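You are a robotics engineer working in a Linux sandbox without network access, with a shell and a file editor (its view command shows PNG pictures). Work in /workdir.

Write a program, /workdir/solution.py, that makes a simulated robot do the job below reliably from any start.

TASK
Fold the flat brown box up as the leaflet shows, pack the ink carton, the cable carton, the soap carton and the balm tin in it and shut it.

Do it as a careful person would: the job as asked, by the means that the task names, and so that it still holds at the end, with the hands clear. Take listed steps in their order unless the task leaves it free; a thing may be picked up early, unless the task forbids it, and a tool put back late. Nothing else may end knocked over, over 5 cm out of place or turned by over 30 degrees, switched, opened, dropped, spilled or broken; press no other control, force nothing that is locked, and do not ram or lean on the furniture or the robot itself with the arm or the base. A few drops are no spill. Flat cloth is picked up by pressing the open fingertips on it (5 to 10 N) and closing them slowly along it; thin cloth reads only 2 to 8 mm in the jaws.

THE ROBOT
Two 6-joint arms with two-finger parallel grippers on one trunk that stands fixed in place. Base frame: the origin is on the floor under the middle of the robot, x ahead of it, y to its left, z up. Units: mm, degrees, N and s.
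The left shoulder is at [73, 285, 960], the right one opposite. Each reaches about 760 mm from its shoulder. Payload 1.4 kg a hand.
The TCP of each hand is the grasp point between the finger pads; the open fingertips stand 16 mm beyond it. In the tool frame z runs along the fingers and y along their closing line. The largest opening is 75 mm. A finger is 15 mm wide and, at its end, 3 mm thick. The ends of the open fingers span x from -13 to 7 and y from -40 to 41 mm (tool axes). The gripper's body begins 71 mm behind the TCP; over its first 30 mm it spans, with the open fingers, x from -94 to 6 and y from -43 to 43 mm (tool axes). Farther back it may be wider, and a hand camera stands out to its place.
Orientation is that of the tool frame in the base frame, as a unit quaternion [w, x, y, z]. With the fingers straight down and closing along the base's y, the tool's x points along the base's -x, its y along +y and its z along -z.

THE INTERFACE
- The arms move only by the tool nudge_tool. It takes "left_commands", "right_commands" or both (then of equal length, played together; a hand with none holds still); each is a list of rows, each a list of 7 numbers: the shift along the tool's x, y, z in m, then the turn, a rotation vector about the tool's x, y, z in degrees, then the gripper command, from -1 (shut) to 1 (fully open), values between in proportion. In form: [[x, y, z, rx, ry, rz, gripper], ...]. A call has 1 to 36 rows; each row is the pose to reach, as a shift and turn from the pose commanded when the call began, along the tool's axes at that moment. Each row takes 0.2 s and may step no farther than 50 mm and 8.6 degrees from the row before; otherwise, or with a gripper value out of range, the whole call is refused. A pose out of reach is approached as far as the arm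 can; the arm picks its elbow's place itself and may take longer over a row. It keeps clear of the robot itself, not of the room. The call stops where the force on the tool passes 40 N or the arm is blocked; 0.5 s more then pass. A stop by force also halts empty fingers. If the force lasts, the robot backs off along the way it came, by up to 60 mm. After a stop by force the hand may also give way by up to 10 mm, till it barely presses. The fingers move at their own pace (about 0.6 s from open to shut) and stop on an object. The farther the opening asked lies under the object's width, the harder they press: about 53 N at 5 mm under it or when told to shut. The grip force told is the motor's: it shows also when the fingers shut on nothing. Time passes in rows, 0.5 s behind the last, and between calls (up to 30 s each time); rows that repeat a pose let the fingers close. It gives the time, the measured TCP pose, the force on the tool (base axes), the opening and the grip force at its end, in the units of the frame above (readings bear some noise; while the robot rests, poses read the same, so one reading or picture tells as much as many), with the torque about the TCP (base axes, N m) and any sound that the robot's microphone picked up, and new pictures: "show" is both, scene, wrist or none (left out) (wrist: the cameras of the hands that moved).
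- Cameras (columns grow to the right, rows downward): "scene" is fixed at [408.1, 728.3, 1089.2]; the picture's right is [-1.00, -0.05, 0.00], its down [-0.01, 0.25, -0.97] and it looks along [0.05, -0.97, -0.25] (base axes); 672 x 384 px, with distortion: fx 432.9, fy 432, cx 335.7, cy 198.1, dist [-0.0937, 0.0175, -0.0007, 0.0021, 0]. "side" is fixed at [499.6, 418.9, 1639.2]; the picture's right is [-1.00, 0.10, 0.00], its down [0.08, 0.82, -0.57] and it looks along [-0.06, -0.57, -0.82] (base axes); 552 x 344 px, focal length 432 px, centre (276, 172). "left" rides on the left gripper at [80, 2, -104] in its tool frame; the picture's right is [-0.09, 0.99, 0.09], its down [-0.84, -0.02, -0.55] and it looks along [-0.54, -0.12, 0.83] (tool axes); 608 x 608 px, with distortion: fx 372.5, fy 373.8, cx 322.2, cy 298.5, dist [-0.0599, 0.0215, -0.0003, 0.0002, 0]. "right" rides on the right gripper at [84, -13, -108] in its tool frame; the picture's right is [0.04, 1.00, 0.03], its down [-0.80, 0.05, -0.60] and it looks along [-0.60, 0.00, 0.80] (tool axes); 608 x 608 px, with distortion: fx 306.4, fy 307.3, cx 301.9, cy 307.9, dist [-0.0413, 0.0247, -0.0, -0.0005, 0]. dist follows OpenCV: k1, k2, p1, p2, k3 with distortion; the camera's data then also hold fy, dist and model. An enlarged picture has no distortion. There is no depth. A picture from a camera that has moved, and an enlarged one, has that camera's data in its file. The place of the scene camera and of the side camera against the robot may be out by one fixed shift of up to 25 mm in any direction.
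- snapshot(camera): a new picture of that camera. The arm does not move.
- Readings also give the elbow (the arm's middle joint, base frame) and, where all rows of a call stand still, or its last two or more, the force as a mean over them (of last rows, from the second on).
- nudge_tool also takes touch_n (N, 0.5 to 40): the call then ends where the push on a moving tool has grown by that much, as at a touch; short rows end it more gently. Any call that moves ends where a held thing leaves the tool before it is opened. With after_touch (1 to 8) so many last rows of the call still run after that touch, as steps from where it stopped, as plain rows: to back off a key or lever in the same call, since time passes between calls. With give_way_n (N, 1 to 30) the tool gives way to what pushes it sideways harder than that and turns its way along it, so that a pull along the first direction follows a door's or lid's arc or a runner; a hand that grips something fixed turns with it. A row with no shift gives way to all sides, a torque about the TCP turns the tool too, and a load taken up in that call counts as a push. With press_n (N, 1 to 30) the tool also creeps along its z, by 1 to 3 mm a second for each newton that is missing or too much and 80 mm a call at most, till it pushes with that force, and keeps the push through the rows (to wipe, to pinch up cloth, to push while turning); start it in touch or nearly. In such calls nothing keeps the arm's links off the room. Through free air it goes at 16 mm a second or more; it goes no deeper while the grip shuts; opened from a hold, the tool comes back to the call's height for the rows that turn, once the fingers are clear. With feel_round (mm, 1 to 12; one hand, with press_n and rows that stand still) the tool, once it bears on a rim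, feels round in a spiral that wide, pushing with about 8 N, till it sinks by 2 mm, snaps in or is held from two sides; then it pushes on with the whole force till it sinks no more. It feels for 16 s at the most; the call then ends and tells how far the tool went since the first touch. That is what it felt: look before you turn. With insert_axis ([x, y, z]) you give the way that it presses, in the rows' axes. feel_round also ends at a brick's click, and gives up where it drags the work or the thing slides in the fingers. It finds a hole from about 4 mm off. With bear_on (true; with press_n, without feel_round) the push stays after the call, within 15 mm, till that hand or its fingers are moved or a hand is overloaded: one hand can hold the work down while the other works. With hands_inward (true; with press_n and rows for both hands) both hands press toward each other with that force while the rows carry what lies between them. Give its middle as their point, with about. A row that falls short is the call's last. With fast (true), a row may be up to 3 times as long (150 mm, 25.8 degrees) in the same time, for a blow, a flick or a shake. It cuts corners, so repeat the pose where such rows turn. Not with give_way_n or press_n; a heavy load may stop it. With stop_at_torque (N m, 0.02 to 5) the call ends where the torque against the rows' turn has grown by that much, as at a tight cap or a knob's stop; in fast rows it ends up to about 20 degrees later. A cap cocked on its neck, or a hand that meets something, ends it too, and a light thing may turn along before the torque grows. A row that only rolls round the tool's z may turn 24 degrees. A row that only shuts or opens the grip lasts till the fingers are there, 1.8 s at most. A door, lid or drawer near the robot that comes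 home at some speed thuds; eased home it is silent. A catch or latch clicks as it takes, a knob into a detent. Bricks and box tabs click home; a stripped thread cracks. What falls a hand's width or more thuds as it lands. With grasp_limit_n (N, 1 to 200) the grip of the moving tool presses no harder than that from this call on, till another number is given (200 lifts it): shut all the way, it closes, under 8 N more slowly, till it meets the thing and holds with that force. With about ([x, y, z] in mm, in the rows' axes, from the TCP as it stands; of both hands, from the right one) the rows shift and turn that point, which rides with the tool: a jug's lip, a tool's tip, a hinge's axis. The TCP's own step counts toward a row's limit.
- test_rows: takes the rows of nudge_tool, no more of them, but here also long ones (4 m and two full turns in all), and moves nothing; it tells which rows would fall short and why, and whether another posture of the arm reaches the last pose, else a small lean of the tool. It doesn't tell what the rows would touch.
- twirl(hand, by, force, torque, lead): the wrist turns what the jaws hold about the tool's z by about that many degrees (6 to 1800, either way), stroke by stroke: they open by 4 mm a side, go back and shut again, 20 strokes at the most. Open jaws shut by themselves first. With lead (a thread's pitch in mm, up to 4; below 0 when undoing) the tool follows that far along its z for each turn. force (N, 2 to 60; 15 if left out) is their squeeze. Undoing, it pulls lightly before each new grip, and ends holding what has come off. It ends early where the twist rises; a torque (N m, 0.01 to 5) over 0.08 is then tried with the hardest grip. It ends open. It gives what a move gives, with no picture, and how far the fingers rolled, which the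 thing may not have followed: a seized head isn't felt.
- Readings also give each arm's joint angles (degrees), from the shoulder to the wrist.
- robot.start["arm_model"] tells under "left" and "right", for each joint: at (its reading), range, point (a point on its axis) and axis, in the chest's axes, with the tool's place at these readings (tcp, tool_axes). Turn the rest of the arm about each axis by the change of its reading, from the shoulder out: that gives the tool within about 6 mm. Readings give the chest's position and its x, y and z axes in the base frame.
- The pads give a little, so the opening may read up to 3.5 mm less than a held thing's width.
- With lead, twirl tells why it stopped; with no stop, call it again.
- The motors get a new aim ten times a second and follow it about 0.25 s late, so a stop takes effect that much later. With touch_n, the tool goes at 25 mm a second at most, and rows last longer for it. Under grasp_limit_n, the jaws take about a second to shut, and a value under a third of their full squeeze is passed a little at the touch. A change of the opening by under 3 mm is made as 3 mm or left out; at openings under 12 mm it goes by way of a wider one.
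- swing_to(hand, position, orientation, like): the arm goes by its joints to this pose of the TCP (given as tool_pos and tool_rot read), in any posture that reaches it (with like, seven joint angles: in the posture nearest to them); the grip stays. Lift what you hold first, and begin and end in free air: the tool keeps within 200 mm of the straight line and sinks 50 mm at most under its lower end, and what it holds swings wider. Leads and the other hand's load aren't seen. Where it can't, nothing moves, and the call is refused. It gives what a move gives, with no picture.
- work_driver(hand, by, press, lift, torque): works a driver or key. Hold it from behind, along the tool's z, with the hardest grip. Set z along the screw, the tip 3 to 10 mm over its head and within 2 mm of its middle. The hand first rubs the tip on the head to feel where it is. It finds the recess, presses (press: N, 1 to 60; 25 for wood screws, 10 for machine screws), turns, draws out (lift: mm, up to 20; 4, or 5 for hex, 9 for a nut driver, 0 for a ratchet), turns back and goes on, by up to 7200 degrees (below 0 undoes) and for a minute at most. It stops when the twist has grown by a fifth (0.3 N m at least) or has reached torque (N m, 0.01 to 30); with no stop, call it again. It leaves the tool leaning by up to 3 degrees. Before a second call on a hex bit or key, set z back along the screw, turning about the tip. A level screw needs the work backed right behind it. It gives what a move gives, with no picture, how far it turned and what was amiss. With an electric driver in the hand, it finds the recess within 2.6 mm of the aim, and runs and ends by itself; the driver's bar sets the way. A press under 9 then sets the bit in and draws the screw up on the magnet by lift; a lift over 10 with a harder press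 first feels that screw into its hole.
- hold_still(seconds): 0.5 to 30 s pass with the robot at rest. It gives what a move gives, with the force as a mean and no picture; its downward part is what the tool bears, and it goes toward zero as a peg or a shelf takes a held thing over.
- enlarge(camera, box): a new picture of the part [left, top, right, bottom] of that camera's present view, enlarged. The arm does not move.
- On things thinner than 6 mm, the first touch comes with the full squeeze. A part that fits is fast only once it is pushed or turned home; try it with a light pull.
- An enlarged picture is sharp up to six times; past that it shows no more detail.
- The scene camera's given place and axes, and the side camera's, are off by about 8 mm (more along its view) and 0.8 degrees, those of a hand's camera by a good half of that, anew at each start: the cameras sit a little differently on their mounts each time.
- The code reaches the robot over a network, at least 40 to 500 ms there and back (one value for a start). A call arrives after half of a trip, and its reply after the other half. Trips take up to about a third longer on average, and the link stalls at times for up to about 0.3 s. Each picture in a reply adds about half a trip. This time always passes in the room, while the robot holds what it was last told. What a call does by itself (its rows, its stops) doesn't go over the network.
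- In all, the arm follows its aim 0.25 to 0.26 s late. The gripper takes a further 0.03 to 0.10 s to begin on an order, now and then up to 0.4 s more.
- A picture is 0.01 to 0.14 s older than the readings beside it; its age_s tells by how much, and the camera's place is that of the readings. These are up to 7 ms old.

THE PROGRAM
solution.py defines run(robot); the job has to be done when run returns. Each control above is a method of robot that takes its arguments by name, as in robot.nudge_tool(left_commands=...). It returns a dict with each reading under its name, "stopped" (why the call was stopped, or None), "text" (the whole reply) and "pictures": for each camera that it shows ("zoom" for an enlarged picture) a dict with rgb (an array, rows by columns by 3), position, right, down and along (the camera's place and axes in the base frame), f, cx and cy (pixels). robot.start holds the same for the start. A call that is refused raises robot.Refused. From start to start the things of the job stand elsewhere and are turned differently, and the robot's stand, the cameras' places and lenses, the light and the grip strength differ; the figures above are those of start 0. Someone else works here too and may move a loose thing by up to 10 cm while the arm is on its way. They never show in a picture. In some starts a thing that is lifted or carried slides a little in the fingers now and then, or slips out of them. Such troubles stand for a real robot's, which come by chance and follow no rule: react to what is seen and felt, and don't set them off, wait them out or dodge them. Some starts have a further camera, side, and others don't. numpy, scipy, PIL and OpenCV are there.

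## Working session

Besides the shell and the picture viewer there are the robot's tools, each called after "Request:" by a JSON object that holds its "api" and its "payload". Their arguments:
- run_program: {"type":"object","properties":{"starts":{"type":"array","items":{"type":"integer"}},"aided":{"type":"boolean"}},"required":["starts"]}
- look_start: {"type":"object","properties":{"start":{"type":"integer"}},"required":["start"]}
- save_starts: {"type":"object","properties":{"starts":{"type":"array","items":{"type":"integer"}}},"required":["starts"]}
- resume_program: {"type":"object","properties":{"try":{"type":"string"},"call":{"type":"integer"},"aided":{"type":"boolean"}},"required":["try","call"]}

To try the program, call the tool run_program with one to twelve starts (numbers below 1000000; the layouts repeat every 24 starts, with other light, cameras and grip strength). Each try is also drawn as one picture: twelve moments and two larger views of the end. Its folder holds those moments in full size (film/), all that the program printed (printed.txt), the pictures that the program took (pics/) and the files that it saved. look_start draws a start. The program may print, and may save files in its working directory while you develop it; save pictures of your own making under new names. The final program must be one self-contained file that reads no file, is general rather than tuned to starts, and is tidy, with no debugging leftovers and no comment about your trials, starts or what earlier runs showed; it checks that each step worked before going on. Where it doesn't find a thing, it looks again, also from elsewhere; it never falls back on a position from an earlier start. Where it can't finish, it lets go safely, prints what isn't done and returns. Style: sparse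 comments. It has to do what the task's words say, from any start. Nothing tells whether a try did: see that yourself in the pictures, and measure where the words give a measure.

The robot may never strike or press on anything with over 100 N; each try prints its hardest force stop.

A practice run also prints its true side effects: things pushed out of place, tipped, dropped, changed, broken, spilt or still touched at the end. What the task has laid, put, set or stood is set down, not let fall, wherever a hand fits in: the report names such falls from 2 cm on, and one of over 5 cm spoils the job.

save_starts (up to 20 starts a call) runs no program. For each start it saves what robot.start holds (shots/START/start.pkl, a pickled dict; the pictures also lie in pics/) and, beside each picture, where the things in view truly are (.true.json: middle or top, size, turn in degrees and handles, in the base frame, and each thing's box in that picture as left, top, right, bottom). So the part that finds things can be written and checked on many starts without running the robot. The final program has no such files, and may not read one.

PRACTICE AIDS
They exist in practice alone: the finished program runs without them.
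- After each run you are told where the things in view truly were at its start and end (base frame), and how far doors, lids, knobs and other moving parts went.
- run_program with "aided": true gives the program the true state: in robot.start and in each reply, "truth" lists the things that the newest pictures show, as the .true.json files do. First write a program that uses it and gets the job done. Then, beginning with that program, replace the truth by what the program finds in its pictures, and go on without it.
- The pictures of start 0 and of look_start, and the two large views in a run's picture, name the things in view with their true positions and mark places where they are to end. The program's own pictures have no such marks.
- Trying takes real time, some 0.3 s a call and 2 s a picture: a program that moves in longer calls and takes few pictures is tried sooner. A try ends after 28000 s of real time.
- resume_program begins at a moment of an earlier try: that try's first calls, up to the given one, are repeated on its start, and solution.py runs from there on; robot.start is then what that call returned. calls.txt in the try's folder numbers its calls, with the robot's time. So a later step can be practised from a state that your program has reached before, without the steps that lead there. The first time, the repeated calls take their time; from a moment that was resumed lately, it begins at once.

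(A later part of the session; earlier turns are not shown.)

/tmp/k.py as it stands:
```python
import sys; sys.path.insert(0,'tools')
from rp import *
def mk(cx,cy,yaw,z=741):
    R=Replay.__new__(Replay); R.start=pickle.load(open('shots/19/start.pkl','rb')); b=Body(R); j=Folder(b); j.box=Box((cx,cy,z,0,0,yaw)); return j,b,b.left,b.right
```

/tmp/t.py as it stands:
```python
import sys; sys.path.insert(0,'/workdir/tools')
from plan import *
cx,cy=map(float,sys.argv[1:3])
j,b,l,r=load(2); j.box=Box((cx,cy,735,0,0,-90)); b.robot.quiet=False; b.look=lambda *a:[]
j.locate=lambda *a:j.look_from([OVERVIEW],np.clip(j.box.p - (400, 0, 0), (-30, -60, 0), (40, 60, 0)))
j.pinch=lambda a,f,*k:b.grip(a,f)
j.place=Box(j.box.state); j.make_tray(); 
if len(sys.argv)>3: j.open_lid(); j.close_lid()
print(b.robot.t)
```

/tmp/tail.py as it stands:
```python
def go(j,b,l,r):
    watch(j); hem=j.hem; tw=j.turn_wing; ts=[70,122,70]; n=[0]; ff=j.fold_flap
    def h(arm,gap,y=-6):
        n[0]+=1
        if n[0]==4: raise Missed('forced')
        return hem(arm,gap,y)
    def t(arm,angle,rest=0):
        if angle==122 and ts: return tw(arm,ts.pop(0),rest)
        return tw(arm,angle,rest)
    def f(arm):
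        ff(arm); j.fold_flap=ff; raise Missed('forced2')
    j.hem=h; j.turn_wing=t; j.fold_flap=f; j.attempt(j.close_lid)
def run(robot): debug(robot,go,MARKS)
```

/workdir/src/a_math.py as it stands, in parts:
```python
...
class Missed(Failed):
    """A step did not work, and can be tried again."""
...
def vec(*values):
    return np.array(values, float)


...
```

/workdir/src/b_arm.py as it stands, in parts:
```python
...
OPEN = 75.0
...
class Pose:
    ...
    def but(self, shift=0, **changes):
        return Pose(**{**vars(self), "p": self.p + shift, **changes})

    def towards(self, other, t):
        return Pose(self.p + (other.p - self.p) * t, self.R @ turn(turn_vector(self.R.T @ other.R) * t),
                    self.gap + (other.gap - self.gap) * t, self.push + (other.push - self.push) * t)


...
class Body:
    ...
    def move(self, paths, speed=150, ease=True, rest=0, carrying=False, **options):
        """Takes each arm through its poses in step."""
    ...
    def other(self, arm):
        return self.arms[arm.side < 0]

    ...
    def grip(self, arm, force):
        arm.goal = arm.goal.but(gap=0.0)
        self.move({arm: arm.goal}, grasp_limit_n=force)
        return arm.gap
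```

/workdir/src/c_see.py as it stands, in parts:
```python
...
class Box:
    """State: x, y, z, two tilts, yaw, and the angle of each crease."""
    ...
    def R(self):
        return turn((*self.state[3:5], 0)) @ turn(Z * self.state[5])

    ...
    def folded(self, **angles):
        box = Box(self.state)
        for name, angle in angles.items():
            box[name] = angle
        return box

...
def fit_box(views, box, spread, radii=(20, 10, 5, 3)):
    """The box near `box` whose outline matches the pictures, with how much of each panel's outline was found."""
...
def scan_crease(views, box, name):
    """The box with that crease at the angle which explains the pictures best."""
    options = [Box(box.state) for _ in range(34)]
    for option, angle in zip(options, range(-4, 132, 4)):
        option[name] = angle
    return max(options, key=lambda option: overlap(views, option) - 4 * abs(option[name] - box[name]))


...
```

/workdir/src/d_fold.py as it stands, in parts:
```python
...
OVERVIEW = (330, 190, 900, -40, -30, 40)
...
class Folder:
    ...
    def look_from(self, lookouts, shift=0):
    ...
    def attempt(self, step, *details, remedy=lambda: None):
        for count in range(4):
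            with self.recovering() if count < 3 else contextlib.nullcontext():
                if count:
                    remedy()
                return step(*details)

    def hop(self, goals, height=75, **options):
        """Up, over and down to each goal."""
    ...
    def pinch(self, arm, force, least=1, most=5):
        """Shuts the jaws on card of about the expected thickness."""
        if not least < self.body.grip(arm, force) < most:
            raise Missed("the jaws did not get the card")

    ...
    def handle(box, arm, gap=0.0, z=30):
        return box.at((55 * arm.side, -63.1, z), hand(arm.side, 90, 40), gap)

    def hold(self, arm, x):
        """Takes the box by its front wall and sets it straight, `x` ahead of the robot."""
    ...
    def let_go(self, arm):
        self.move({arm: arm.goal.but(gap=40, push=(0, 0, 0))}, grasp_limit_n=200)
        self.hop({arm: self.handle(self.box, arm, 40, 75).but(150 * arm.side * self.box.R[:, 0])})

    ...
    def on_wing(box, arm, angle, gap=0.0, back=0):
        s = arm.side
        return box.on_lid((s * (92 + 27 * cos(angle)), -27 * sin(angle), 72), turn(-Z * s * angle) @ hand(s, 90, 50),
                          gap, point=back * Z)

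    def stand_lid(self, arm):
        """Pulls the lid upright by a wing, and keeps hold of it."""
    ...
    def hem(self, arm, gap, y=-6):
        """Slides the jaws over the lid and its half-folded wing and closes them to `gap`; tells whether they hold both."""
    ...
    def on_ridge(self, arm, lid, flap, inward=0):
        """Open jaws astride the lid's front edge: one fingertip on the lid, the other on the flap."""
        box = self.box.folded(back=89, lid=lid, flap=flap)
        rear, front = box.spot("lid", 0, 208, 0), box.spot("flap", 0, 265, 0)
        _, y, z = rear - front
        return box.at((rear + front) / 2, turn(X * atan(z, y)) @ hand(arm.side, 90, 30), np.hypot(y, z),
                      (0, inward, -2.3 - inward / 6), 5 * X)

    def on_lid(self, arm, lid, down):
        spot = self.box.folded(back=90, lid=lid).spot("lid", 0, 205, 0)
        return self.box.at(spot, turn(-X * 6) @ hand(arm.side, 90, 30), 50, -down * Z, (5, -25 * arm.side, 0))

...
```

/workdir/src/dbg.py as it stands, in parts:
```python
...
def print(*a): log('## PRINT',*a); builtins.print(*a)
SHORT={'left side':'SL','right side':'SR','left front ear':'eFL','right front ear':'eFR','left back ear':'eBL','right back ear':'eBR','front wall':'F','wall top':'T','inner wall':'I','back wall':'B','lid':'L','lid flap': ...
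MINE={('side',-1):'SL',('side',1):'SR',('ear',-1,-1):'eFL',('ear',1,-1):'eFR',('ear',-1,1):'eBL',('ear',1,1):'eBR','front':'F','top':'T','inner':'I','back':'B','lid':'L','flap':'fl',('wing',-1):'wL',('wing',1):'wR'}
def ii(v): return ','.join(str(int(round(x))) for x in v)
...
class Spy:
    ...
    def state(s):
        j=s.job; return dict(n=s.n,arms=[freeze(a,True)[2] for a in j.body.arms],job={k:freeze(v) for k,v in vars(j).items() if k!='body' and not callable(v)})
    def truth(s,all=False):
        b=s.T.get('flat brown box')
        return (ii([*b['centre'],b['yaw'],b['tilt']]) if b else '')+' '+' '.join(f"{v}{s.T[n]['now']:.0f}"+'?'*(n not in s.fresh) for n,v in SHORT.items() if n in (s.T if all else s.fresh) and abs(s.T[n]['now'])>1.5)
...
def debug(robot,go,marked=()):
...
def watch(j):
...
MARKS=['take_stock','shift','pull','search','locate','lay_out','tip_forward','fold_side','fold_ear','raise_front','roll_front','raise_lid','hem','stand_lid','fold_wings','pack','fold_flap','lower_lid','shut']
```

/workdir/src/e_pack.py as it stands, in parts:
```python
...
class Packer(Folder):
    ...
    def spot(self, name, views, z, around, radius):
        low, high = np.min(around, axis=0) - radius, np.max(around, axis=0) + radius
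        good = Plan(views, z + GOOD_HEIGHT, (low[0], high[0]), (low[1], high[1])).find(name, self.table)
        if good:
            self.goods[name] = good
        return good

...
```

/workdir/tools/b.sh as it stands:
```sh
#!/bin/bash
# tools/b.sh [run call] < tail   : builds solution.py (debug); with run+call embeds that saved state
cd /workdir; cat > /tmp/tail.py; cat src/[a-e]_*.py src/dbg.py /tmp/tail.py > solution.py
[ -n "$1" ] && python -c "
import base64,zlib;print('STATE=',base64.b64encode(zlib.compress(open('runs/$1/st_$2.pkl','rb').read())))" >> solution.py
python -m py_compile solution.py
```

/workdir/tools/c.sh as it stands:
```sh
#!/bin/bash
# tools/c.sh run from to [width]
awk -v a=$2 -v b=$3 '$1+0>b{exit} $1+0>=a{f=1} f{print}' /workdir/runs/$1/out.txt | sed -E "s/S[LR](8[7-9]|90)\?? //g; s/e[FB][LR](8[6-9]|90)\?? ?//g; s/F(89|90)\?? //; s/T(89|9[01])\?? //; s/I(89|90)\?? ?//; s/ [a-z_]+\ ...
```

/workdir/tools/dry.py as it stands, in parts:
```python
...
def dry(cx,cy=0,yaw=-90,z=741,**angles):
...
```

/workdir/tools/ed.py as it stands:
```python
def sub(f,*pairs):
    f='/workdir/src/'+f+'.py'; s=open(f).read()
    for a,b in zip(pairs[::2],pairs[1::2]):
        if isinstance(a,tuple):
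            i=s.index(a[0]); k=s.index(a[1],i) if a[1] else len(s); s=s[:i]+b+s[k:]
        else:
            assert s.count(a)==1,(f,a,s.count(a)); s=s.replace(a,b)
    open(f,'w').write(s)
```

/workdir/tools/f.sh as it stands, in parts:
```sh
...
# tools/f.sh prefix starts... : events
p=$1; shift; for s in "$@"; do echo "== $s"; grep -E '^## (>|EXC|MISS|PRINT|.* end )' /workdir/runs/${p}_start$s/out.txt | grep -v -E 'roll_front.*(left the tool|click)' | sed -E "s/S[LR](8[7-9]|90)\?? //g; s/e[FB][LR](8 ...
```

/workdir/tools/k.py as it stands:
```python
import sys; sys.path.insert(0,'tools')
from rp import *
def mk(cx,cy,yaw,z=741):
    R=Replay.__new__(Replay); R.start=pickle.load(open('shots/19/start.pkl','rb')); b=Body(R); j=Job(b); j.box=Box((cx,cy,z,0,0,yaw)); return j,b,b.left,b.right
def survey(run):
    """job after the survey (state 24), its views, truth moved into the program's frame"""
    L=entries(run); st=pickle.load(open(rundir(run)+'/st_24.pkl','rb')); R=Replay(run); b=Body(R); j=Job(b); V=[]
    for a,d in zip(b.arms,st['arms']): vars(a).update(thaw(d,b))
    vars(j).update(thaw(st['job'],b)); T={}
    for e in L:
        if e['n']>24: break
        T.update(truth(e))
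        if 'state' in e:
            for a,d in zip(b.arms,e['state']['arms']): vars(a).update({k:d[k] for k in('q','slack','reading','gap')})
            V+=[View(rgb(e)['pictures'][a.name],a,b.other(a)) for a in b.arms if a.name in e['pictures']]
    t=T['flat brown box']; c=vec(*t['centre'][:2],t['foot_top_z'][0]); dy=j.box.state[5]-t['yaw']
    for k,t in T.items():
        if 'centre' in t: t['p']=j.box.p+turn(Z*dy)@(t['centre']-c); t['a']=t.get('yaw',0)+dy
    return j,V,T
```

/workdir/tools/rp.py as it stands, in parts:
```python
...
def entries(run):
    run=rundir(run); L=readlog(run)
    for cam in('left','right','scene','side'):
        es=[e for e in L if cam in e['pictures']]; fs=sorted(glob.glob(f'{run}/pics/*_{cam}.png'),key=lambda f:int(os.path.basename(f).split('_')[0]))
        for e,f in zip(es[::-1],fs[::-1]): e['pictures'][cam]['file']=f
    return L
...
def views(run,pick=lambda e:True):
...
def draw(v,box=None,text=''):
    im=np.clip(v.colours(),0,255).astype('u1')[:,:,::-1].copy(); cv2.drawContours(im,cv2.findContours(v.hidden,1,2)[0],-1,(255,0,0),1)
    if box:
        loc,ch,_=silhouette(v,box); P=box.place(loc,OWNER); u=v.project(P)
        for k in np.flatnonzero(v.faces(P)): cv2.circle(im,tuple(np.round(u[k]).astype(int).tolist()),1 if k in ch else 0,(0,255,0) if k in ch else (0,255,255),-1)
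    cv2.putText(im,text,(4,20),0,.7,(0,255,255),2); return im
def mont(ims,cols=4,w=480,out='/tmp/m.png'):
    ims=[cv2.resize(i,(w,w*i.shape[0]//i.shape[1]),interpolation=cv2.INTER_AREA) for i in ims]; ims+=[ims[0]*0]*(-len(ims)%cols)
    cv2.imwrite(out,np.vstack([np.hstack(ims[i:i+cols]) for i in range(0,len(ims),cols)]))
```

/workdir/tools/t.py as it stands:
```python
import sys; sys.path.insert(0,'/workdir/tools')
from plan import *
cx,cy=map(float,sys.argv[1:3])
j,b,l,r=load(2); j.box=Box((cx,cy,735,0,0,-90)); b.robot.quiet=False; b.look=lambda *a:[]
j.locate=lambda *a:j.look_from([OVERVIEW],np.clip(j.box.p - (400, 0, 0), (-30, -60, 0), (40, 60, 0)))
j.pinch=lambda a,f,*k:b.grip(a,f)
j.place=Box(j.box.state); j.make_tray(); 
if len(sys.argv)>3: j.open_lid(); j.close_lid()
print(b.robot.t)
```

```bash
cd /workdir && tools/c.sh 074_start60 357 445 155 | grep -v -E 'rise|travel|leave_wing|turn_wing|^[0-9]+ (hem|leave_hem)' | sed -E 's/ f [-0-9]+,[-0-9]+,[-0-9]+//g; s/,7(49|50|51),/,/' | head -60
```

```text
## 359 873s hem(right,0,-6)=False | 381,-6,-90,0 B71 L18 wR16
360 hop R 162,62,157 d 1,1,-1 g56 | 381,-6,-90,0 B71 L18 wR16
361 take_wing R 118,77,120 d 1,1,0 g56 | 381,-6,-90,0 B71 L18 wR16
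362 take_wing R 118,78,118 d 1,2,-2 g8 | 381,-6,-90,0 B71 L18 wR16
363 grip R 118,78,117 d 1,1,-3 g2 | 381,-6,-90,0 B71 L18 wR21
## 369 905s hem(right,0,-8)=True | 381,-5,-91,0 B71 L18 wR172
370 slip_to_wing L -119,83,123 d -1,0,3 g13 | 380,-4,-92,0 B71 L18 wR172
371 grip L -120,84,123 d -1,0,3 g2 | 380,-4,-92,0 B71 L18 wL6 wR172
## 379 933s hem(left,13,-6)=False | 380,-1,-93,0 B70 L18 wL29 wR172
380 hop L -154,46,157 d -1,0,-2 g58 | 380,-1,-93,0 B70 L18 wL29 wR172
381 take_wing L -115,72,121 d -1,1,1 g58 | 380,-1,-93,0 B70 L18 wL29 wR172
382 take_wing L -115,74,122 d 0,3,2 g9 | 380,-1,-93,0 B70 L18 wL30 wR172
383 grip L -114,73,121 d 1,2,1 g2 | 380,-1,-93,0 B70 L18 wL36 wR172
## MISS 386 Missed('forced')
387 retreat L -118,21,155 d 0,0,0 g25 R 66,84,111 d -1,1,0 g6 | 381,0,-93,0 B69 L18 wL69 wR172
388 retreat L -119,20,154 d -1,-1,-1 g46 R 66,84,111 d -1,1,0 g24 | 381,1,-93,0 B68 L14 wL69 wR146
389 retreat L -130,-7,182 d -1,0,1 g71 R 105,83,125 d 1,0,-1 g49 | 381,-1,-95,0 B43 L10 wL69 wR104
390 retreat L -139,-34,207 d 1,1,1 g71 R 140,83,141 d -1,0,0 g49 | 381,-1,-95,0 B43 L10 wR104
## 393 967s locate(back,lid) | 381,-1,-95,0 B43? L10? wL69? wR104
## box 368,5,-94 err [0.5 1.2 0.  0.1] sup 0.79 T84/89
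394 hop L -55,-64,31 d 0,-1,1 g44 | 381,-1,-95,0 B43
395 grip L -56,-62,30 d -1,1,0 g9 | 381,-1,-95,0 I92 B43
396 hold L -57,-63,31 d -2,0,1 g9 | 382,0,-91,0 I92 B42
397 hop R 80,83,144 d 0,0,-1 g56 | 382,0,-91,0 I92 L10 wR104
398 take_wing R 86,129,107 d -1,1,1 g56 | 382,0,-91,0 I92 L10 wR104
399 take_wing R 86,131,107 d -2,2,1 g8 | 382,0,-91,0 I92 L10 wR105
400 grip R 91,130,107 d 3,1,1 g3 | 383,0,-91,0 I92 L10 wR98
401 stand_lid R 97,65,125 d 10,6,5 g2 | 370,-4,-94,0 I92 L-15 wR98
## 401 991s stand_lid(right) | 370,-4,-94,0 I92 B42? L-15 wL69? wR98
402 let_go L -56,-66,31 d -1,-3,1 g39 | 360,7,-99,0 T88 I91 wR94
403 hop L -205,-63,75 d 0,0,0 g38 | 361,11,-100,0 T88 B64 wR93
404 hop L -126,20,158 d -1,0,0 g56 | 360,11,-100,0 B64 wL69 wR92
405 take_wing L -104,61,120 d 0,-1,0 g56 | 360,12,-100,0 B64 wL69 wR92
406 take_wing L -103,62,121 d 1,0,1 g9 | 360,12,-100,0 B64 wL69 wR92
407 grip L -103,62,120 d 1,0,0 g0 | 360,12,-100,0 B64 wL69 wR92
## MISS 407 Missed('the jaws did not get the card')
408 retreat L -103,62,120 d 0,0,0 g0 R 95,59,120 d 1,-1,-1 g2 | 360,12,-100,0 B41 wL69 wR92
409 retreat L -103,62,120 d 0,0,0 g0 R 97,59,120 d 2,-1,-1 g24 | 360,12,-100,0 B41 wL69 wR92
410 retreat L -118,34,146 d -1,-1,0 g0 R 89,28,145 d 1,-1,-1 g48 | 360,12,-100,0 B41 wL69 wR92
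411 retreat L -132,8,172 d -1,1,1 g0 R 82,-2,170 d 0,-1,-1 g48 | 360,12,-100,0 T88 wL69 wR92
## EXC <run_path>.Failed: the box was not found again [('go', 1964), ('attempt', 1011), ('__exit__', 162), ('recovering', 1007), ('locate', 1943), ('w', 19
## 420 1026s end | 360,12,-100,0 T88 I91 B41? wL69 wR92
```

```bash
cd /workdir && python - <<'E'
import sys; sys.path.insert(0,'tools')
from ed import sub
sub('d_fold', ('    def stand_lid','    def leave_wing'), '''    def stand_lid(self, arm):
        """Pulls the lid upright by a wing, and keeps hold of it. A wing that is already bent is reached only nearer by."""
        wing, holder = ("wing", arm.side), self.other(arm)
        bent = self.box[wing] > 35
        self.hold(holder, 335 if bent else 370)
        upright = self.box.folded(back=68, lid=22)
        if bent:
            self.take_wing(arm)
            upright.state[0], upright[wing] = 370, self.box[wing]
            self.move({arm: self.on_wing(upright, arm, upright[wing]), holder: self.handle(upright, holder)}, 60)
        else:
            _, y, z = self.box.spot("lid", 0, 224)
            upright[wing] = 4
            last = self.on_wing(upright, arm, 4, 8)
            first = last.but(upright.R @ (0, y - 96, z - 154), gap=OPEN)
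            self.hop({arm: first.but(-60 * first.R[:, 2])}, 130)
            self.move({arm: [first, first.towards(last, 0.6).but(gap=60), last]}, 80)
            self.pinch(arm, 50)
        self.box = upright
        self.let_go(holder)

    def take_wing(self, arm):
        angle = self.box["wing", arm.side] = min(97, self.box["wing", arm.side])
        self.hop({arm: self.on_wing(self.box, arm, angle, 56, 60)}, 200)
        for gap in (56, 8):
            self.move({arm: self.on_wing(self.box, arm, angle, gap)}, 80)
        self.pinch(arm, 50)

''', 'UPRIGHT = {"back": 68, "lid": 22}\n','')
sub('e_pack','''        self.hold(left, 370)
        self.stand_lid(right)
        self.let_go(left)
''','''        self.stand_lid(right)
''')
E
python - <<'E'
import sys; sys.path.insert(0,'/workdir/tools')
from plan import *
for B,L,cy,z in ((39,8,20,731),(42,12,-10,751),(45,40,0,735)):
  for w in (36,45,70,104):
    j,b,l,r=dry(370,cy,-90,z,B=B,L=L,wR=w,S=90,F=90,T=90,I=90,e=90); b.robot.quiet=True; j.pinch=lambda a,f,*k:b.grip(a,f); b.look=lambda *a:[]
    j.look_from([OVERVIEW],vec(-30,cy,0)); b.robot.worst=[99,999]
    try: j.stand_lid(r); print(B,w,b.robot.worst,end='; ')
    except Failed as e: print(B,w,e)
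E
cat tools/rp.py | head -30; grep -n "^def \|^class " tools/k.py
```

```text
39 36 the right hand cannot reach [ 485. -131.  930.]
39 45 [10, 65]; 39 70 [17, 61]; 39 104 the right hand cannot reach [463. -63. 931.]
42 36 [11, 66]; 42 45 [19, 69]; 42 70 [26, 63]; 42 104 [13, 58]; 45 36 [31, 66]; 45 45 [31, 63]; 45 70 [31, 61]; 45 104 [31, 57]; """offline: G=prog(); views(run) gives (entry,job,View) for each picture, with the program's state at that time"""
import sys,os,glob,pickle,cv2,numpy as np,json
sys.path.insert(0,'/workdir/tools'); from lg import readlog
exec(''.join(open(f).read() for f in sorted(glob.glob('/workdir/src/[a-e]_*.py'))+['/workdir/src/dbg.py'])); print=log=builtins.print
def rundir(n): return sorted(glob.glob(f'/workdir/runs/{n}'))[0]
def entries(run):
    run=rundir(run); L=readlog(run)
    for cam in('left','right','scene','side'):
        es=[e for e in L if cam in e['pictures']]; fs=sorted(glob.glob(f'{run}/pics/*_{cam}.png'),key=lambda f:int(os.path.basename(f).split('_')[0]))
        for e,f in zip(es[::-1],fs[::-1]): e['pictures'][cam]['file']=f
    return L
def rgb(e):
    e=dict(e); e['pictures']={k:{**p,'rgb':cv2.imread(p['file'])[:,:,::-1].copy()} for k,p in e['pictures'].items() if 'file' in p}; return e
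class Replay:
    Refused=Exception
    def __init__(s,run,n=0): s.L=[e for e in entries(run) if e['n']>=n]; s.start=[e for e in entries(run) if e['n']<=max(n,s.L[0]['n']) and 'left_tool_pos' in e][-1]; s.i=0
    def __getattr__(s,name):
        def f(**k): s.i+=1; return rgb(s.L[s.i])
        return f
def truth(e): return {t['name'].replace('flat brown box ',''):t for t in e.get('truth',[])}
def views(run,pick=lambda e:True):
    L=entries(run); R=Replay.__new__(Replay); R.start=[e for e in L if 'left_tool_pos' in e][0]
    for e in L:
        if 'state' in e and pick(e):
            b=Body(R); j=Job(b)
            for a,d in zip(b.arms,e['state']['arms']): vars(a).update(thaw(d,b))
            vars(j).update(thaw(e['state']['job'],b))
            for a in b.arms:
                if a.name in e['pictures']: yield e,j,View(rgb(e)['pictures'][a.name],a,b.other(a))
def draw(v,box=None,text=''):
3:def mk(cx,cy,yaw,z=741):
5:def survey(run):
```

```bash
cd /workdir && python - <<'E'
import sys; sys.path.insert(0,'tools')
from ed import sub
sub('d_fold', 'self.on_wing(self.box, arm, angle, 56, 60)}, 200)','self.on_wing(self.box, arm, angle, 56, 60)}, self.box.spot("lid", 0, 240)[2] + 30)')
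E
sed -n '/^def fit_box/,/^class Sighting/p' src/c_see.py | head -90
python - <<'E'
import sys; sys.path.insert(0,'/workdir/tools')
from k import *
V=[(e,j,v) for e,j,v in views('074_start60',lambda e:e['n']>411)]
print([e['n'] for e,_,_ in V]); j=V[0][1]; print({MINE[n]:round(j.box[n]) for n in MINE}, j.box.state[:6])
T={}
for e in entries('074_start60'): T.update(truth(e))
print({SHORT[k]:T[k]['now'] for k in SHORT if k in T})
mont([draw(v,j.box) for _,_,v in V[:6]],3,400)
E
```

```text
def fit_box(views, box, spread, radii=(20, 10, 5, 3)):
    """The box near `box` whose outline matches the pictures, with how much of each panel's outline was found."""
    features = [view.colours() @ np.float32([1, 0, -1]) for view in views]
    fitted = Box(box.state)
    for radius in radii:
        matches, shown = [], np.zeros(len(NAMES))
        for view, feature in zip(views, features):
            local, chosen, _ = silhouette(view, fitted)
            if len(chosen):
                local, owners, out = local[chosen], OWNER[chosen], OUTWARD[chosen]
                points, outward, along = (fitted.place(local + shift, owners) for shift in (0, out, np.cross(Z, out)))
                pixels, normals, found = find_edges(view, feature, points, outward - points, along - points, radius)
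                matches.append((view, local[found], owners[found], pixels[found], normals[found]))
                shown += np.bincount(owners, minlength=len(NAMES))

        def errors(state):
            return np.concatenate([[]] + [((view.project(Box(state).place(local, owners)) - pixels) * normals).sum(1)
                                          for view, local, owners, pixels, normals in matches])

        fitted.state, fitted.information = descend(errors, fitted.state, box.state, spread.state, max(radius / 5, 0.7))
    owners = np.concatenate([[]] + [match[2] for match in matches]).astype(int)
    fitted.shown = shown
    fitted.found = np.bincount(owners[abs(errors(fitted.state)) < 1 + len(views) / 2], minlength=len(NAMES))
    fitted.support = fitted.found.sum() / (shown.sum() + 10)
    return fitted


def guess_box(views, box, yaws):
    """For each yaw, the place where the box covers most that is brown; the best first."""
    step, half, z = 4, 90, box.p[2]
    table = grid((-240, 1040), (-760, 760), z, step)
    seen = [view.sees(table) for view in views]
    votes = [sample(view.votes, view.project(table)) * mask / (sum(seen) + 0.5) for view, mask in zip(views, seen)]
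    layers = list(zip(views, votes)) if box.state[6:].any() else [(views[0], sum(votes))]
    guesses = []
    for yaw in yaws:
        guess, scores = Box((*box.p, 0, 0, yaw, *box.state[6:])), 0
        for view, layer in layers:
            shape = np.zeros((2 * half + 1, 2 * half + 1), np.float32)
            for outline in guess.outlines():
                shadow = view.p + (outline - view.p) * (view.p[2] - z) / np.maximum(view.p[2] - outline[:, 2:], 20)
                cv2.fillPoly(shape, [np.round((shadow - box.p)[:, :2] / step + half).astype(np.int32)], 1)
            scores = scores + cv2.matchTemplate(np.float32(layer), shape, cv2.TM_CCORR)
        _, score, _, (column, row) = cv2.minMaxLoc(scores)
        guess.state[:3] = table[row + half, column + half]
        guesses.append((score, guess))
    return [guess for _, guess in sorted(guesses, key=lambda option: -option[0])]


def overlap(views, box):
    """The brown pixels that the box would cover, less the others."""
    total = 0
    for view in views:
        covered = np.zeros_like(view.hidden)
        for outline in box.outlines():
            cv2.fillPoly(covered, [view.project(outline).astype(np.int32)], 1)
        total += view.votes[covered > 0].sum()
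    return total


def scan_crease(views, box, name):
    """The box with that crease at the angle which explains the pictures best."""
    options = [Box(box.state) for _ in range(34)]
    for option, angle in zip(options, range(-4, 132, 4)):
        option[name] = angle
    return max(options, key=lambda option: overlap(views, option) - 4 * abs(option[name] - box[name]))


def sight_blank(views, box, radii):
    """Where each picture by itself puts the flat blank, for those that show it well."""
    fits = [(view, fit_box([view], box, Box((25, 25, 15, 3, 3, 5)), radii)) for view in views]
    return [(view, fit) for view, fit in fits if fit.support > 0.55 and fit.found.sum() > 60]


def calibrate(arms, rounds):
    """Finds the joint, base and camera offsets with which all sightings of each round agree; gives the last box."""
    spread = np.tile(vec(0.7, 0.7, 0.7, 3, 3, 3, 10, 10, 5, 4, 4, 4, 0.4, 0.4, 0.4), 2)
    wobble = np.diag(vec(0.6, 0.6, 0.6, 0.15, 0.15, 0.15) ** 2)
    start = np.concatenate([np.r_[arm.offsets, arm.base, arm.mount] for arm in arms] + [[rounds[0][0].z]] +
                           [sightings[0].flat for sightings in rounds])

    def errors(x):
        for arm, values in zip(arms, x[:30].reshape(2, 15)):
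            arm.offsets, arm.base, arm.mount = values[:6], values[6:9], values[9:]
        out = [x[:30] / spread]
        for sightings, (px, py, yaw) in zip(rounds, x[31:].reshape(-1, 3)):
            for seen in sightings:
                view = seen.view
                view.locate()
                twist = np.degrees(cv2.Rodrigues(view.R @ seen.R @ turn(-Z * yaw))[0].ravel())
[413, 414, 416, 417, 419, 420]
{'SL': 91, 'SR': 88, 'eFL': 86, 'eFR': 89, 'eBL': 85, 'eBR': 84, 'F': 89, 'T': 84, 'I': 92, 'B': 68, 'L': 22, 'fl': 0, 'wL': 63, 'wR': 100} [370.    4.6 750.8   0.    0.  -90. ]
{'SL': 89.3, 'SR': 89.3, 'eFL': 89.6, 'eFR': 89.6, 'eBL': 89.0, 'eBR': 87.6, 'F': 89.4, 'T': 87.9, 'I': 91.3, 'B': 41.3, 'L': -0.2, 'fl': 0.0, 'wL': 68.7, 'wR': 92.4}
```

View /tmp/m.png

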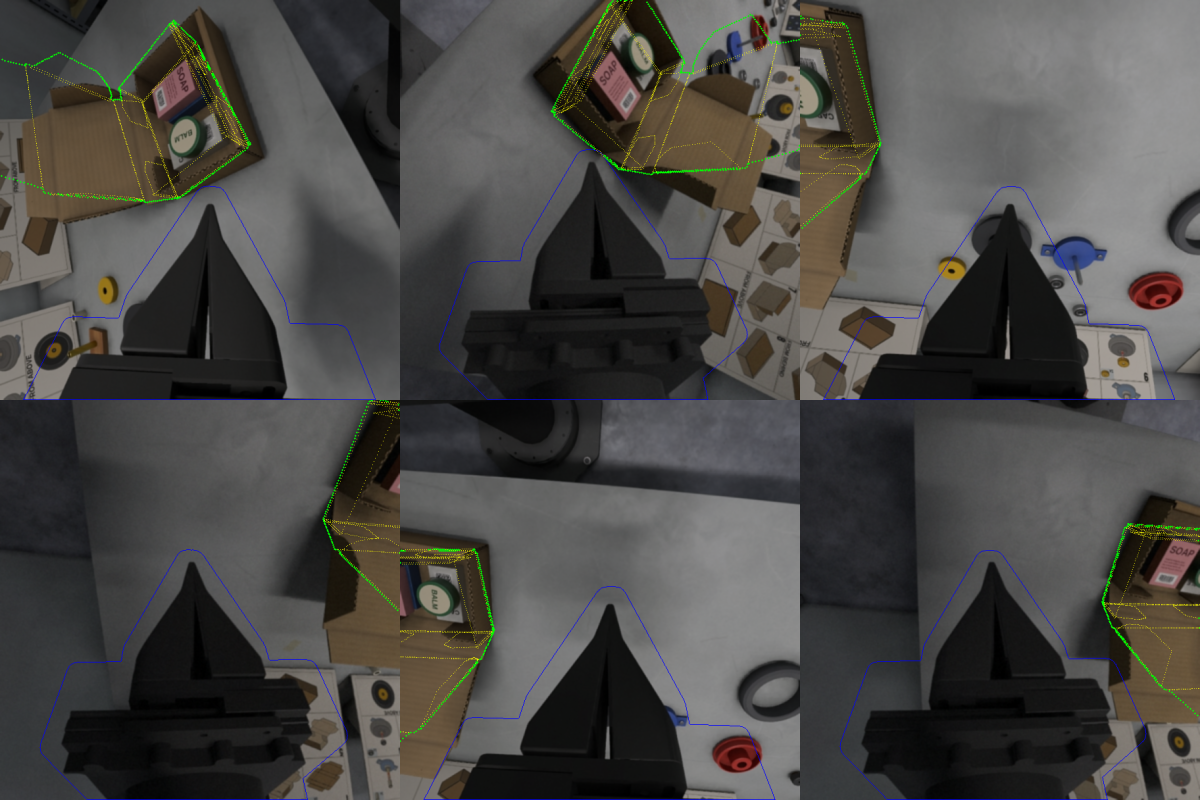

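```bash
cd /workdir && cat > /tmp/loc.py <<'E'
import sys; sys.path.insert(0,'/workdir/tools')
from k import *
V=[(e,j,v) for e,j,v in views('074_start60',lambda e:e['n']>411)]
j=V[0][1]; vs=[v for _,_,v in V]
sh=lambda b:(ii(b.state[[0,1,5]]),{MINE[n]:round(b[n]) for n in ('back','lid','flap',('wing',-1),('wing',1))},round(getattr(b,'support',0),2))
for shape in (j.box,j.box.folded(back=42,lid=22),j.box.folded(back=42,lid=12)):
  for W in (vs[:2],vs):
    spread = Box((25, 25, 0, 0, 0, 10, *np.where(shape.state[6:] == 0, 1, 8)))
    box = fit_box(W, shape, spread, (30, 14, 7, 3)); o=[sh(box)]
    for name in ('back','lid') * 2:
        box, spread[name] = scan_crease(W, box, name), 8
    o.append(sh(box)); box=fit_box(W, box, spread, (10, 5, 3)); o.append(sh(box)); print(len(W),*[str(x).replace("'","") for x in o])
E
python /tmp/loc.py
```

```text
2 (366,16,-99, {B: 71, L: 3, fl: 0, wL: 50, wR: 128}, np.float64(0.36)) (366,16,-99, {B: 44, L: -4, fl: 0, wL: 50, wR: 128}, 0) (366,13,-99, {B: 53, L: -13, fl: -1, wL: 62, wR: 129}, np.float64(0.42))
6 (360,14,-97, {B: 69, L: 0, fl: 0, wL: 43, wR: 127}, np.float64(0.44)) (360,14,-97, {B: 40, L: 0, fl: 0, wL: 43, wR: 127}, 0) (346,15,-99, {B: 37, L: 5, fl: 1, wL: 59, wR: 132}, np.float64(0.84))
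2 (366,14,-99, {B: 47, L: 9, fl: 0, wL: 59, wR: 99}, np.float64(0.32)) (366,14,-99, {B: 36, L: 8, fl: 0, wL: 59, wR: 99}, 0) (364,14,-99, {B: 50, L: -10, fl: -1, wL: 64, wR: 103}, np.float64(0.4))
6 (346,15,-99, {B: 37, L: 4, fl: 1, wL: 61, wR: 91}, np.float64(0.84)) (346,15,-99, {B: 40, L: 0, fl: 1, wL: 61, wR: 91}, 0) (346,15,-99, {B: 37, L: 4, fl: 1, wL: 61, wR: 91}, np.float64(0.84))
2 (346,16,-99, {B: 37, L: 4, fl: 1, wL: 61, wR: 91}, np.float64(0.73)) (346,16,-99, {B: 36, L: 8, fl: 1, wL: 61, wR: 91}, 0) (346,16,-99, {B: 37, L: 4, fl: 2, wL: 61, wR: 90}, np.float64(0.75))
6 (346,15,-99, {B: 37, L: 4, fl: 1, wL: 61, wR: 91}, np.float64(0.84)) (346,15,-99, {B: 40, L: 0, fl: 1, wL: 61, wR: 91}, 0) (346,15,-99, {B: 37, L: 4, fl: 1, wL: 61, wR: 91}, np.float64(0.84))
```

```bash
cd /workdir && python - <<'E'
import sys; sys.path.insert(0,'tools')
from ed import sub
sub('d_fold', '[self.box.folded(back=42, lid=min(37, self.box["lid"]))] * int(self.box["back"] > 60)','[self.box.folded(back=42, lid=lid) for lid in (10, 37) if self.box["back"] > 60]',
'*map(fit, guesses)','*map(fit, guesses + shapes)')
E
tools/b.sh 069_start60 340 <<'E'
def go(j,b,l,r):
    watch(j); hem=j.hem; n=[0]; ff=j.fold_flap; sh=j.shut
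    def h(arm,gap,y=-6):
        n[0]+=1
        if n[0]==2: raise Missed('forced')
        return hem(arm,gap,y)
    def s(arm):
        j.shut=sh; raise Missed('forced2')
    j.hem=h; j.shut=s; j.attempt(j.close_lid)
def run(robot): debug(robot,go,MARKS)
E
```

```text
(no output)
```

Request:
{"api": "resume_program", "payload": {"try": "069_start60", "call": 340, "aided": true}}

```text
start 60: the program ran to its end; ended at 1161 s after 128 calls; force stops 0; side effects: none; picture: runs/075_start60/film.png
truly, at the start (base frame, mm): flat brown box middle [376.0, -98.0, 749.0], turned -75.0 degrees; ink carton middle [371.0, 131.0, 757.0], turned -107.0 degrees; flat brown box inside top [378.0, -97.0, 751.0], turned -75.0 degrees; cable carton middle [563.0, 121.0, 757.0], turned -118.0 degrees; soap carton middle [462.0, -346.0, 756.0], turned 163.0 degrees; balm tin middle [247.0, -316.0, 756.0], turned -102.0 degrees; flat brown box right front ear middle [319.0, -239.0, 749.0], turned to -0.0 degrees (shut 90.0, open 0.0); flat brown box right side middle [408.0, -215.0, 749.0], turned to 0.0 degrees (shut 90.0, open 0.0); flat brown box front wall middle [288.0, -122.0, 749.0], turned to -0.0 degrees (shut 90.0, open 0.0); flat brown box wall top middle [260.0, -129.0, 749.0], turned to -0.0 degrees (shut 90.0, open 0.0); flat brown box inner wall middle [234.0, -137.0, 749.0], turned to -0.0 degrees (shut 90.0, open 0.0); flat brown box right back ear middle [496.0, -191.0, 749.0], turned to 0.0 degrees (shut 90.0, open 0.0); flat brown box back wall middle [465.0, -74.0, 749.0], turned to -0.0 degrees (shut 90.0, open 0.0); flat brown box left front ear middle [255.0, -5.0, 749.0], turned to -0.0 degrees (shut 90.0, open 0.0); flat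 brown box left side middle [344.0, 20.0, 749.0], turned to 0.0 degrees (shut 90.0, open 0.0); wheel tyre middle [561.0, 561.0, 760.0], turned -78.0 degrees
truly, at the end (base frame, mm): flat brown box middle [380.0, -16.0, 749.0], turned -89.0 degrees; ink carton middle [390.0, -49.0, 760.0], turned -87.0 degrees; flat brown box inside top [382.0, -16.0, 751.0], turned -89.0 degrees; cable carton middle [388.0, 26.0, 760.0], turned -88.0 degrees; soap carton middle [371.0, -51.0, 779.0], turned 94.0 degrees; balm tin middle [388.0, 23.0, 778.0], turned -6.0 degrees; flat brown box right side middle [382.0, -112.0, 774.0], turned to 90.0 degrees (shut 90.0, open 0.0); flat brown box left side middle [378.0, 81.0, 774.0], turned to 89.6 degrees (shut 90.0, open 0.0); flat brown box right lid wing middle [386.0, -108.0, 778.0], turned to 89.7 degrees (shut 90.0, open 0.0); flat brown box left lid wing middle [383.0, 74.0, 778.0], turned to 97.6 degrees (shut 90.0, open 0.0); flat brown box right front ear middle [318.0, -84.0, 774.0], turned to 89.6 degrees (shut 90.0, open 0.0); flat brown box left front ear middle [315.0, 50.0, 774.0], turned to 89.6 degrees (shut 90.0, open 0.0); flat brown box wall top middle [316.0, -17.0, 799.0], turned to 88.3 degrees (shut 90.0, open 0.0); flat brown box left back ear middle [442.0, 54.0, 774.0], turned to 89.4 degrees (shut 90.0, open 0.0); flat brown box right back ear middle [445.0, -83.0, 774.0], turned to 89.5 degrees (shut 90.0, open 0.0); flat brown box front wall middle [313.0, -17.0, 774.0], turned to 89.4 degrees (shut 90.0, open 0.0)
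truly, parts that move: flat brown box right front ear turns from 90 (shut) to 0 (open) degrees: -0 at the start, -0 to 89.6 on the way, 89.6 at the end; flat brown box right side turns from 90 (shut) to 0 (open) degrees: 0 at the start, 0 to 90 on the way, 90 at the end; flat brown box front wall turns from 90 (shut) to 0 (open) degrees: -0 at the start, -0 to 90.5 on the way, 89.4 at the end; flat brown box wall top turns from 90 (shut) to 0 (open) degrees: -0 at the start, -0 to 90 on the way, 88.3 at the end; flat brown box inner wall turns from 90 (shut) to 0 (open) degrees: -0 at the start, -0 to 91.8 on the way, 90.8 at the end; flat brown box right back ear turns from 90 (shut) to 0 (open) degrees: 0 at the start, 0 to 89.5 on the way, 89.5 at the end; flat brown box back wall turns from 90 (shut) to 0 (open) degrees: -0 at the start, -0 to 90.4 on the way, 87.6 at the end; flat brown box left front ear turns from 90 (shut) to 0 (open) degrees: -0 at the start, -0 to 90 on the way, 89.6 at the end
```

```bash
cd /workdir; grep -E '^## ' runs/075_start60/out.txt | sed -E "s/S[LR](8[7-9]|90)\?? //g; s/e[FB][LR](8[6-9]|90)\?? //g; s/F89\?? T[0-9]+\?? I[0-9]+\?? //" | cut -c4-140 | tail -32
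```

```text
348 840s stand_lid(right) | 380,-7,749,-91,0 B71 L18 wR4
357 870s hem(right,0,-6)=True | 381,-4,749,-91,0 B69 L21 wR172
MISS 362 Missed('forced')
369 900s locate(back,lid) | 380,2,749,-93,0 B42? L10? wL69? wR104
box 367,7,751,-93 err [ 0.6  0.7  0.  -0.4] sup 0.75 T84/89
379 930s stand_lid(right) | 377,1,750,-90,0 B70 L18 wL69? wR98
387 953s hem(right,0,-6)=True | 379,4,749,-91,0 B71 L17 wL64 wR172
393 975s hem(left,13,-6)=True | 378,4,749,-92,0 B68 L20 wL161 wR172
400 994s fold_wings() | 378,4,749,-92,0 B69 L18 wL163 wR92
407 1015s fold_flap(right) | 377,1,749,-91,0 B70 L17 fl57 wL162 wR92
414 1031s lower_lid(left) | 381,-1,749,-92,0 B90? L49 fl64 wL97 wR92
MISS 414 Missed('forced2')
422 1046s locate(back,lid) | 385,-31,749,-93,0 B90? L34? fl57? wL97 wR92
box 373,-25,751,-93 err [ 1.2  2.   0.  -0.9] sup 0.78 T81/89 wR86/92
432 1075s stand_lid(right) | 376,-18,750,-91,0 B65 L24 fl56 wL97? wR88
435 1085s hem(left,13,-6)=True | 374,-13,750,-91,1 B63 L25 fl56 wL162 wR86
436 1088s fold_wings() | 375,-13,749,-90,0 B62 L26 fl56 wL161 wR86
> 442 fold_flap/twist stopped in row 6 (left hand): the held thing left the tool; the commanded pose is now the measured one
444 1108s fold_flap(right) | 375,-14,749,-91,0 B59 L30 fl57 wL160 wR86
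> 449 close_lid/lower_lid stopped in row 6 (left hand): the held thing left the tool; the commanded pose is now the measured one
452 1125s lower_lid(left) | 376,-15,749,-91,0 B78? L58 fl57 wL98 wR90
462 1151s shut(right) | 380,-16,749,-89,0 B88 L94 fl85 wL98? wR90?
468 1160s locate(back,lid) | 380,-16,749,-89,0 B88? L94? fl85? wL98 wR90
box 367,-8,751,-88 err [ 0.3  3.3  0.  -0.1] sup 0.75 SL101/90 eBL83/89 T79/88 wL92/98 wR80/90
468 1160s end | 380,-16,749,-89,0 B88? L94? fl85? wL98 wR90
```

```bash
cd /workdir && tools/b.sh 069_start60 340 <<'E'
def go(j,b,l,r):
    watch(j); sh=j.shut
    def s(arm):
        j.shut=sh; j.on_ridge=lambda arm,lid,flap,inward=0: Folder.on_ridge(j,arm,lid,min(flap,66),min(inward,1))
        try: sh(arm)
        finally: del j.on_ridge
    j.shut=s; j.attempt(j.close_lid)
def run(robot): debug(robot,go,MARKS)
E
```

```text
(no output)
```

Request:
{"api": "resume_program", "payload": {"try": "069_start60", "call": 340, "aided": true}}

```text
start 60: the program ran to its end; ended at 1004 s after 70 calls; force stops 0; side effects: flat box is still touched; flat box flap is still touched; flat box right side is still touched; picture: runs/076_start60/film.png
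truly, at the start (base frame, mm): flat brown box middle [376.0, -98.0, 749.0], turned -75.0 degrees; ink carton middle [371.0, 131.0, 757.0], turned -107.0 degrees; flat brown box inside top [378.0, -97.0, 751.0], turned -75.0 degrees; cable carton middle [563.0, 121.0, 757.0], turned -118.0 degrees; soap carton middle [462.0, -346.0, 756.0], turned 163.0 degrees; balm tin middle [247.0, -316.0, 756.0], turned -102.0 degrees; flat brown box right front ear middle [319.0, -239.0, 749.0], turned to -0.0 degrees (shut 90.0, open 0.0); flat brown box right side middle [408.0, -215.0, 749.0], turned to 0.0 degrees (shut 90.0, open 0.0); flat brown box front wall middle [288.0, -122.0, 749.0], turned to -0.0 degrees (shut 90.0, open 0.0); flat brown box wall top middle [260.0, -129.0, 749.0], turned to -0.0 degrees (shut 90.0, open 0.0); flat brown box inner wall middle [234.0, -137.0, 749.0], turned to -0.0 degrees (shut 90.0, open 0.0); flat brown box right back ear middle [496.0, -191.0, 749.0], turned to 0.0 degrees (shut 90.0, open 0.0); flat brown box back wall middle [465.0, -74.0, 749.0], turned to -0.0 degrees (shut 90.0, open 0.0); flat brown box left front ear middle [255.0, -5.0, 749.0], turned to -0.0 degrees (shut 90.0, open 0.0); flat brown box left side middle [344.0, 20.0, 749.0], turned to 0.0 degrees (shut 90.0, open 0.0); wheel tyre middle [561.0, 561.0, 760.0], turned -78.0 degrees
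truly, at the end (base frame, mm): flat brown box middle [246.0, -310.0, 795.0], turned 179.0 degrees; ink carton middle [269.0, -328.0, 795.0], turned -168.0 degrees; flat brown box inside top [247.0, -312.0, 797.0], turned 179.0 degrees; cable carton middle [317.0, -311.0, 769.0], turned 179.0 degrees; soap carton middle [280.0, -335.0, 811.0], turned 27.0 degrees; balm tin middle [320.0, -315.0, 788.0], turned -99.0 degrees; flat brown box lid flap middle [320.0, -300.0, 932.0], turned to -46.9 degrees (shut 90.0, open 0.0); flat brown box lid middle [289.0, -343.0, 876.0], turned to 58.1 degrees (shut 90.0, open 0.0); flat brown box right lid wing middle [204.0, -327.0, 910.0], turned to 91.8 degrees (shut 90.0, open 0.0); flat brown box wall top middle [271.0, -247.0, 839.0], turned to 88.9 degrees (shut 90.0, open 0.0); flat brown box left lid wing middle [366.0, -329.0, 822.0], turned to 87.6 degrees (shut 90.0, open 0.0); flat brown box inner wall middle [259.0, -251.0, 817.0], turned to 90.3 degrees (shut 90.0, open 0.0); flat brown box front wall middle [259.0, -243.0, 817.0], turned to 89.4 degrees (shut 90.0, open 0.0); flat brown box back wall middle [257.0, -382.0, 817.0], turned to 77.7 degrees (shut 90.0, open 0.0); flat brown box right side middle [173.0, -309.0, 864.0], turned to 89.4 degrees (shut 90.0, open 0.0); flat brown box right back ear middle [197.0, -373.0, 851.0], turned to 88.7 degrees (shut 90.0, open 0.0)
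truly, parts that move: flat brown box right front ear turns from 90 (shut) to 0 (open) degrees: -0 at the start, -0 to 89.7 on the way, 89.6 at the end; flat brown box right side turns from 90 (shut) to 0 (open) degrees: 0 at the start, 0 to 89.4 on the way, 89.4 at the end; flat brown box front wall turns from 90 (shut) to 0 (open) degrees: -0 at the start, -0 to 90.1 on the way, 89.4 at the end; flat brown box wall top turns from 90 (shut) to 0 (open) degrees: -0 at the start, -0 to 89.9 on the way, 88.9 at the end; flat brown box inner wall turns from 90 (shut) to 0 (open) degrees: -0 at the start, -0 to 90.6 on the way, 90.3 at the end; flat brown box right back ear turns from 90 (shut) to 0 (open) degrees: 0 at the start, 0 to 90 on the way, 88.7 at the end; flat brown box back wall turns from 90 (shut) to 0 (open) degrees: -0 at the start, -0 to 90.5 on the way, 77.7 at the end; flat brown box left front ear turns from 90 (shut) to 0 (open) degrees: -0 at the start, -0 to 89.7 on the way, 89.6 at the end
exception
```

```bash
cd /workdir && tools/c.sh 076_start60 384 520 150 | grep -E '^##|shut|hop' | sed -E "s/F89\?? //; s/T[0-9]+\?? I[0-9]+\?? //; s/ f [-0-9]+,[-0-9]+,[-0-9]+//g; s/,7(49|50|51),/,/" | head -60
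```

```text
## 387 955s lower_lid(left) | 380,-7,-91,0 B90? L48 fl64 wL97 wR92
388 shut L -137,102,90 d -1,1,1 g0 R -1,-34,101 d 3,1,-3 g51 | 380,-7,-91,0 L61 fl63 wL97 wR92
389 shut L 4,75,39 d 1,0,0 g0 | 380,-7,-91,0 B90 L61 fl64 wL97 wR92
390 shut L 0,61,38 d -4,-14,-2 g0 R 0,-40,95 d 4,-3,-3 g51 | 374,-6,-90,0 B90 L64 fl66 wL97 wR92
391 shut R 1,-47,84 d 6,-5,-3 g51 | 371,-7,-89,0 B90 L70 fl66
392 shut R 1,-50,71 d 6,-6,-4 g51 | 371,-7,-89,0 B90 L77 fl64
393 shut L 4,74,41 d 0,-1,2 g0 R -2,-43,75 d 2,0,-2 g51 | 376,-6,-89,0 B89 L80 fl56
394 shut R -2,-45,60 d 3,1,2 g51 | 376,-6,-89,0 B89 L90 fl3
395 shut R -2,-45,58 d 3,1,0 g51 | 376,-6,-89,0 B87 L92 fl-16
396 shut R -1,-45,57 d 4,1,-1 g51 | 376,-6,-89,0 B87 L92 fl-17
397 shut L 4,94,39 d 0,-1,-1 g0 R -1,-45,57 d 3,1,-1 g51 | 376,-6,-89,0 B87 L92 fl-17
398 shut R -4,-45,76 d 1,1,-2 g51 | 376,-6,-89,0 B87 L84 fl3
## 398 981s shut(right) | 376,-6,-89,0 B87 L84 fl3 wL97? wR92?
## EXC <run_path>.Failed: the box was not found again [('go', 1959), ('attempt', 1013), ('close_lid', 1817), ('locate', 1943), ('w', 1915), ('locate',
## 410 1003s end | 246,-310,795,179,29 B78 L58 fl-47 wL88 wR92
```

```bash
cd /workdir && python - <<'E'
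import sys; sys.path.insert(0,'tools')
from ed import sub
sub('d_fold', 'self.move({arm: self.on_lid(arm, 90, 0).but(20 * Z)}, 40)','self.move({arm: [self.on_lid(arm, 90, 0).but(shift) for shift in (14 * Z, 22 * Z - 32 * inward)]}, 40)')
E
for c in "400 0" "400 25" "400 -25"; do python tools/t.py $c 1 | tail -5 | head -3 | cut -c1-150; done;  tools/b.sh < tools/full.txt; rm -rf runs/07[0-6]_start60/pics runs/07[0-6]_start60/film
```

```text
186 close_lid/shut r:44J3 l:26J3 gap 26 fore-j5 Lf:B=8 Lf:L=8 Rf:F=7 Rf:T=7 Rf:L=0 Rb:L=0 Rc:L=0 Rf:fl=0 Rb:fl=0 Rc:fl=2 Rc:wR=3
187 close_lid/shut r:43J3 gap 30 fore-j5 Rf:L=0 Rb:L=0 Rc:L=2 Rf:fl=0 Rb:fl=0 Rc:fl=4 Rc:wR=6
188 look_from/rise l:18J3 r:41J3 gap 43 fore-j5 
186 close_lid/shut r:42J3 l:27J3 gap 24 fore-j5 Lf:B=8 Lf:L=8 Rf:F=7 Rf:T=7 Rf:L=0 Rb:L=0 Rc:L=0 Rf:fl=0 Rb:fl=0 Rc:fl=2 Rc:wR=3
187 close_lid/shut r:41J3 gap 28 fore-j5 Rf:L=0 Rb:L=0 Rc:L=2 Rf:fl=0 Rb:fl=0 Rc:fl=4 Rc:wR=6
188 look_from/rise l:20J3 r:39J3 gap 40 fore-j5 
186 close_lid/shut r:45J3 l:25J3 gap 27 fore-j5 Lf:B=8 Lf:L=8 Rf:F=7 Rf:T=7 Rf:L=0 Rb:L=0 Rc:L=0 Rf:fl=0 Rb:fl=0 Rc:fl=2 Rc:wR=3
187 close_lid/shut r:44J3 gap 31 fore-j5 Rf:L=0 Rb:L=0 Rc:L=2 Rf:fl=0 Rb:fl=0 Rc:fl=4 Rc:wR=6
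188 look_from/rise l:17J3 r:42J3 gap 45 fore-j5 
```

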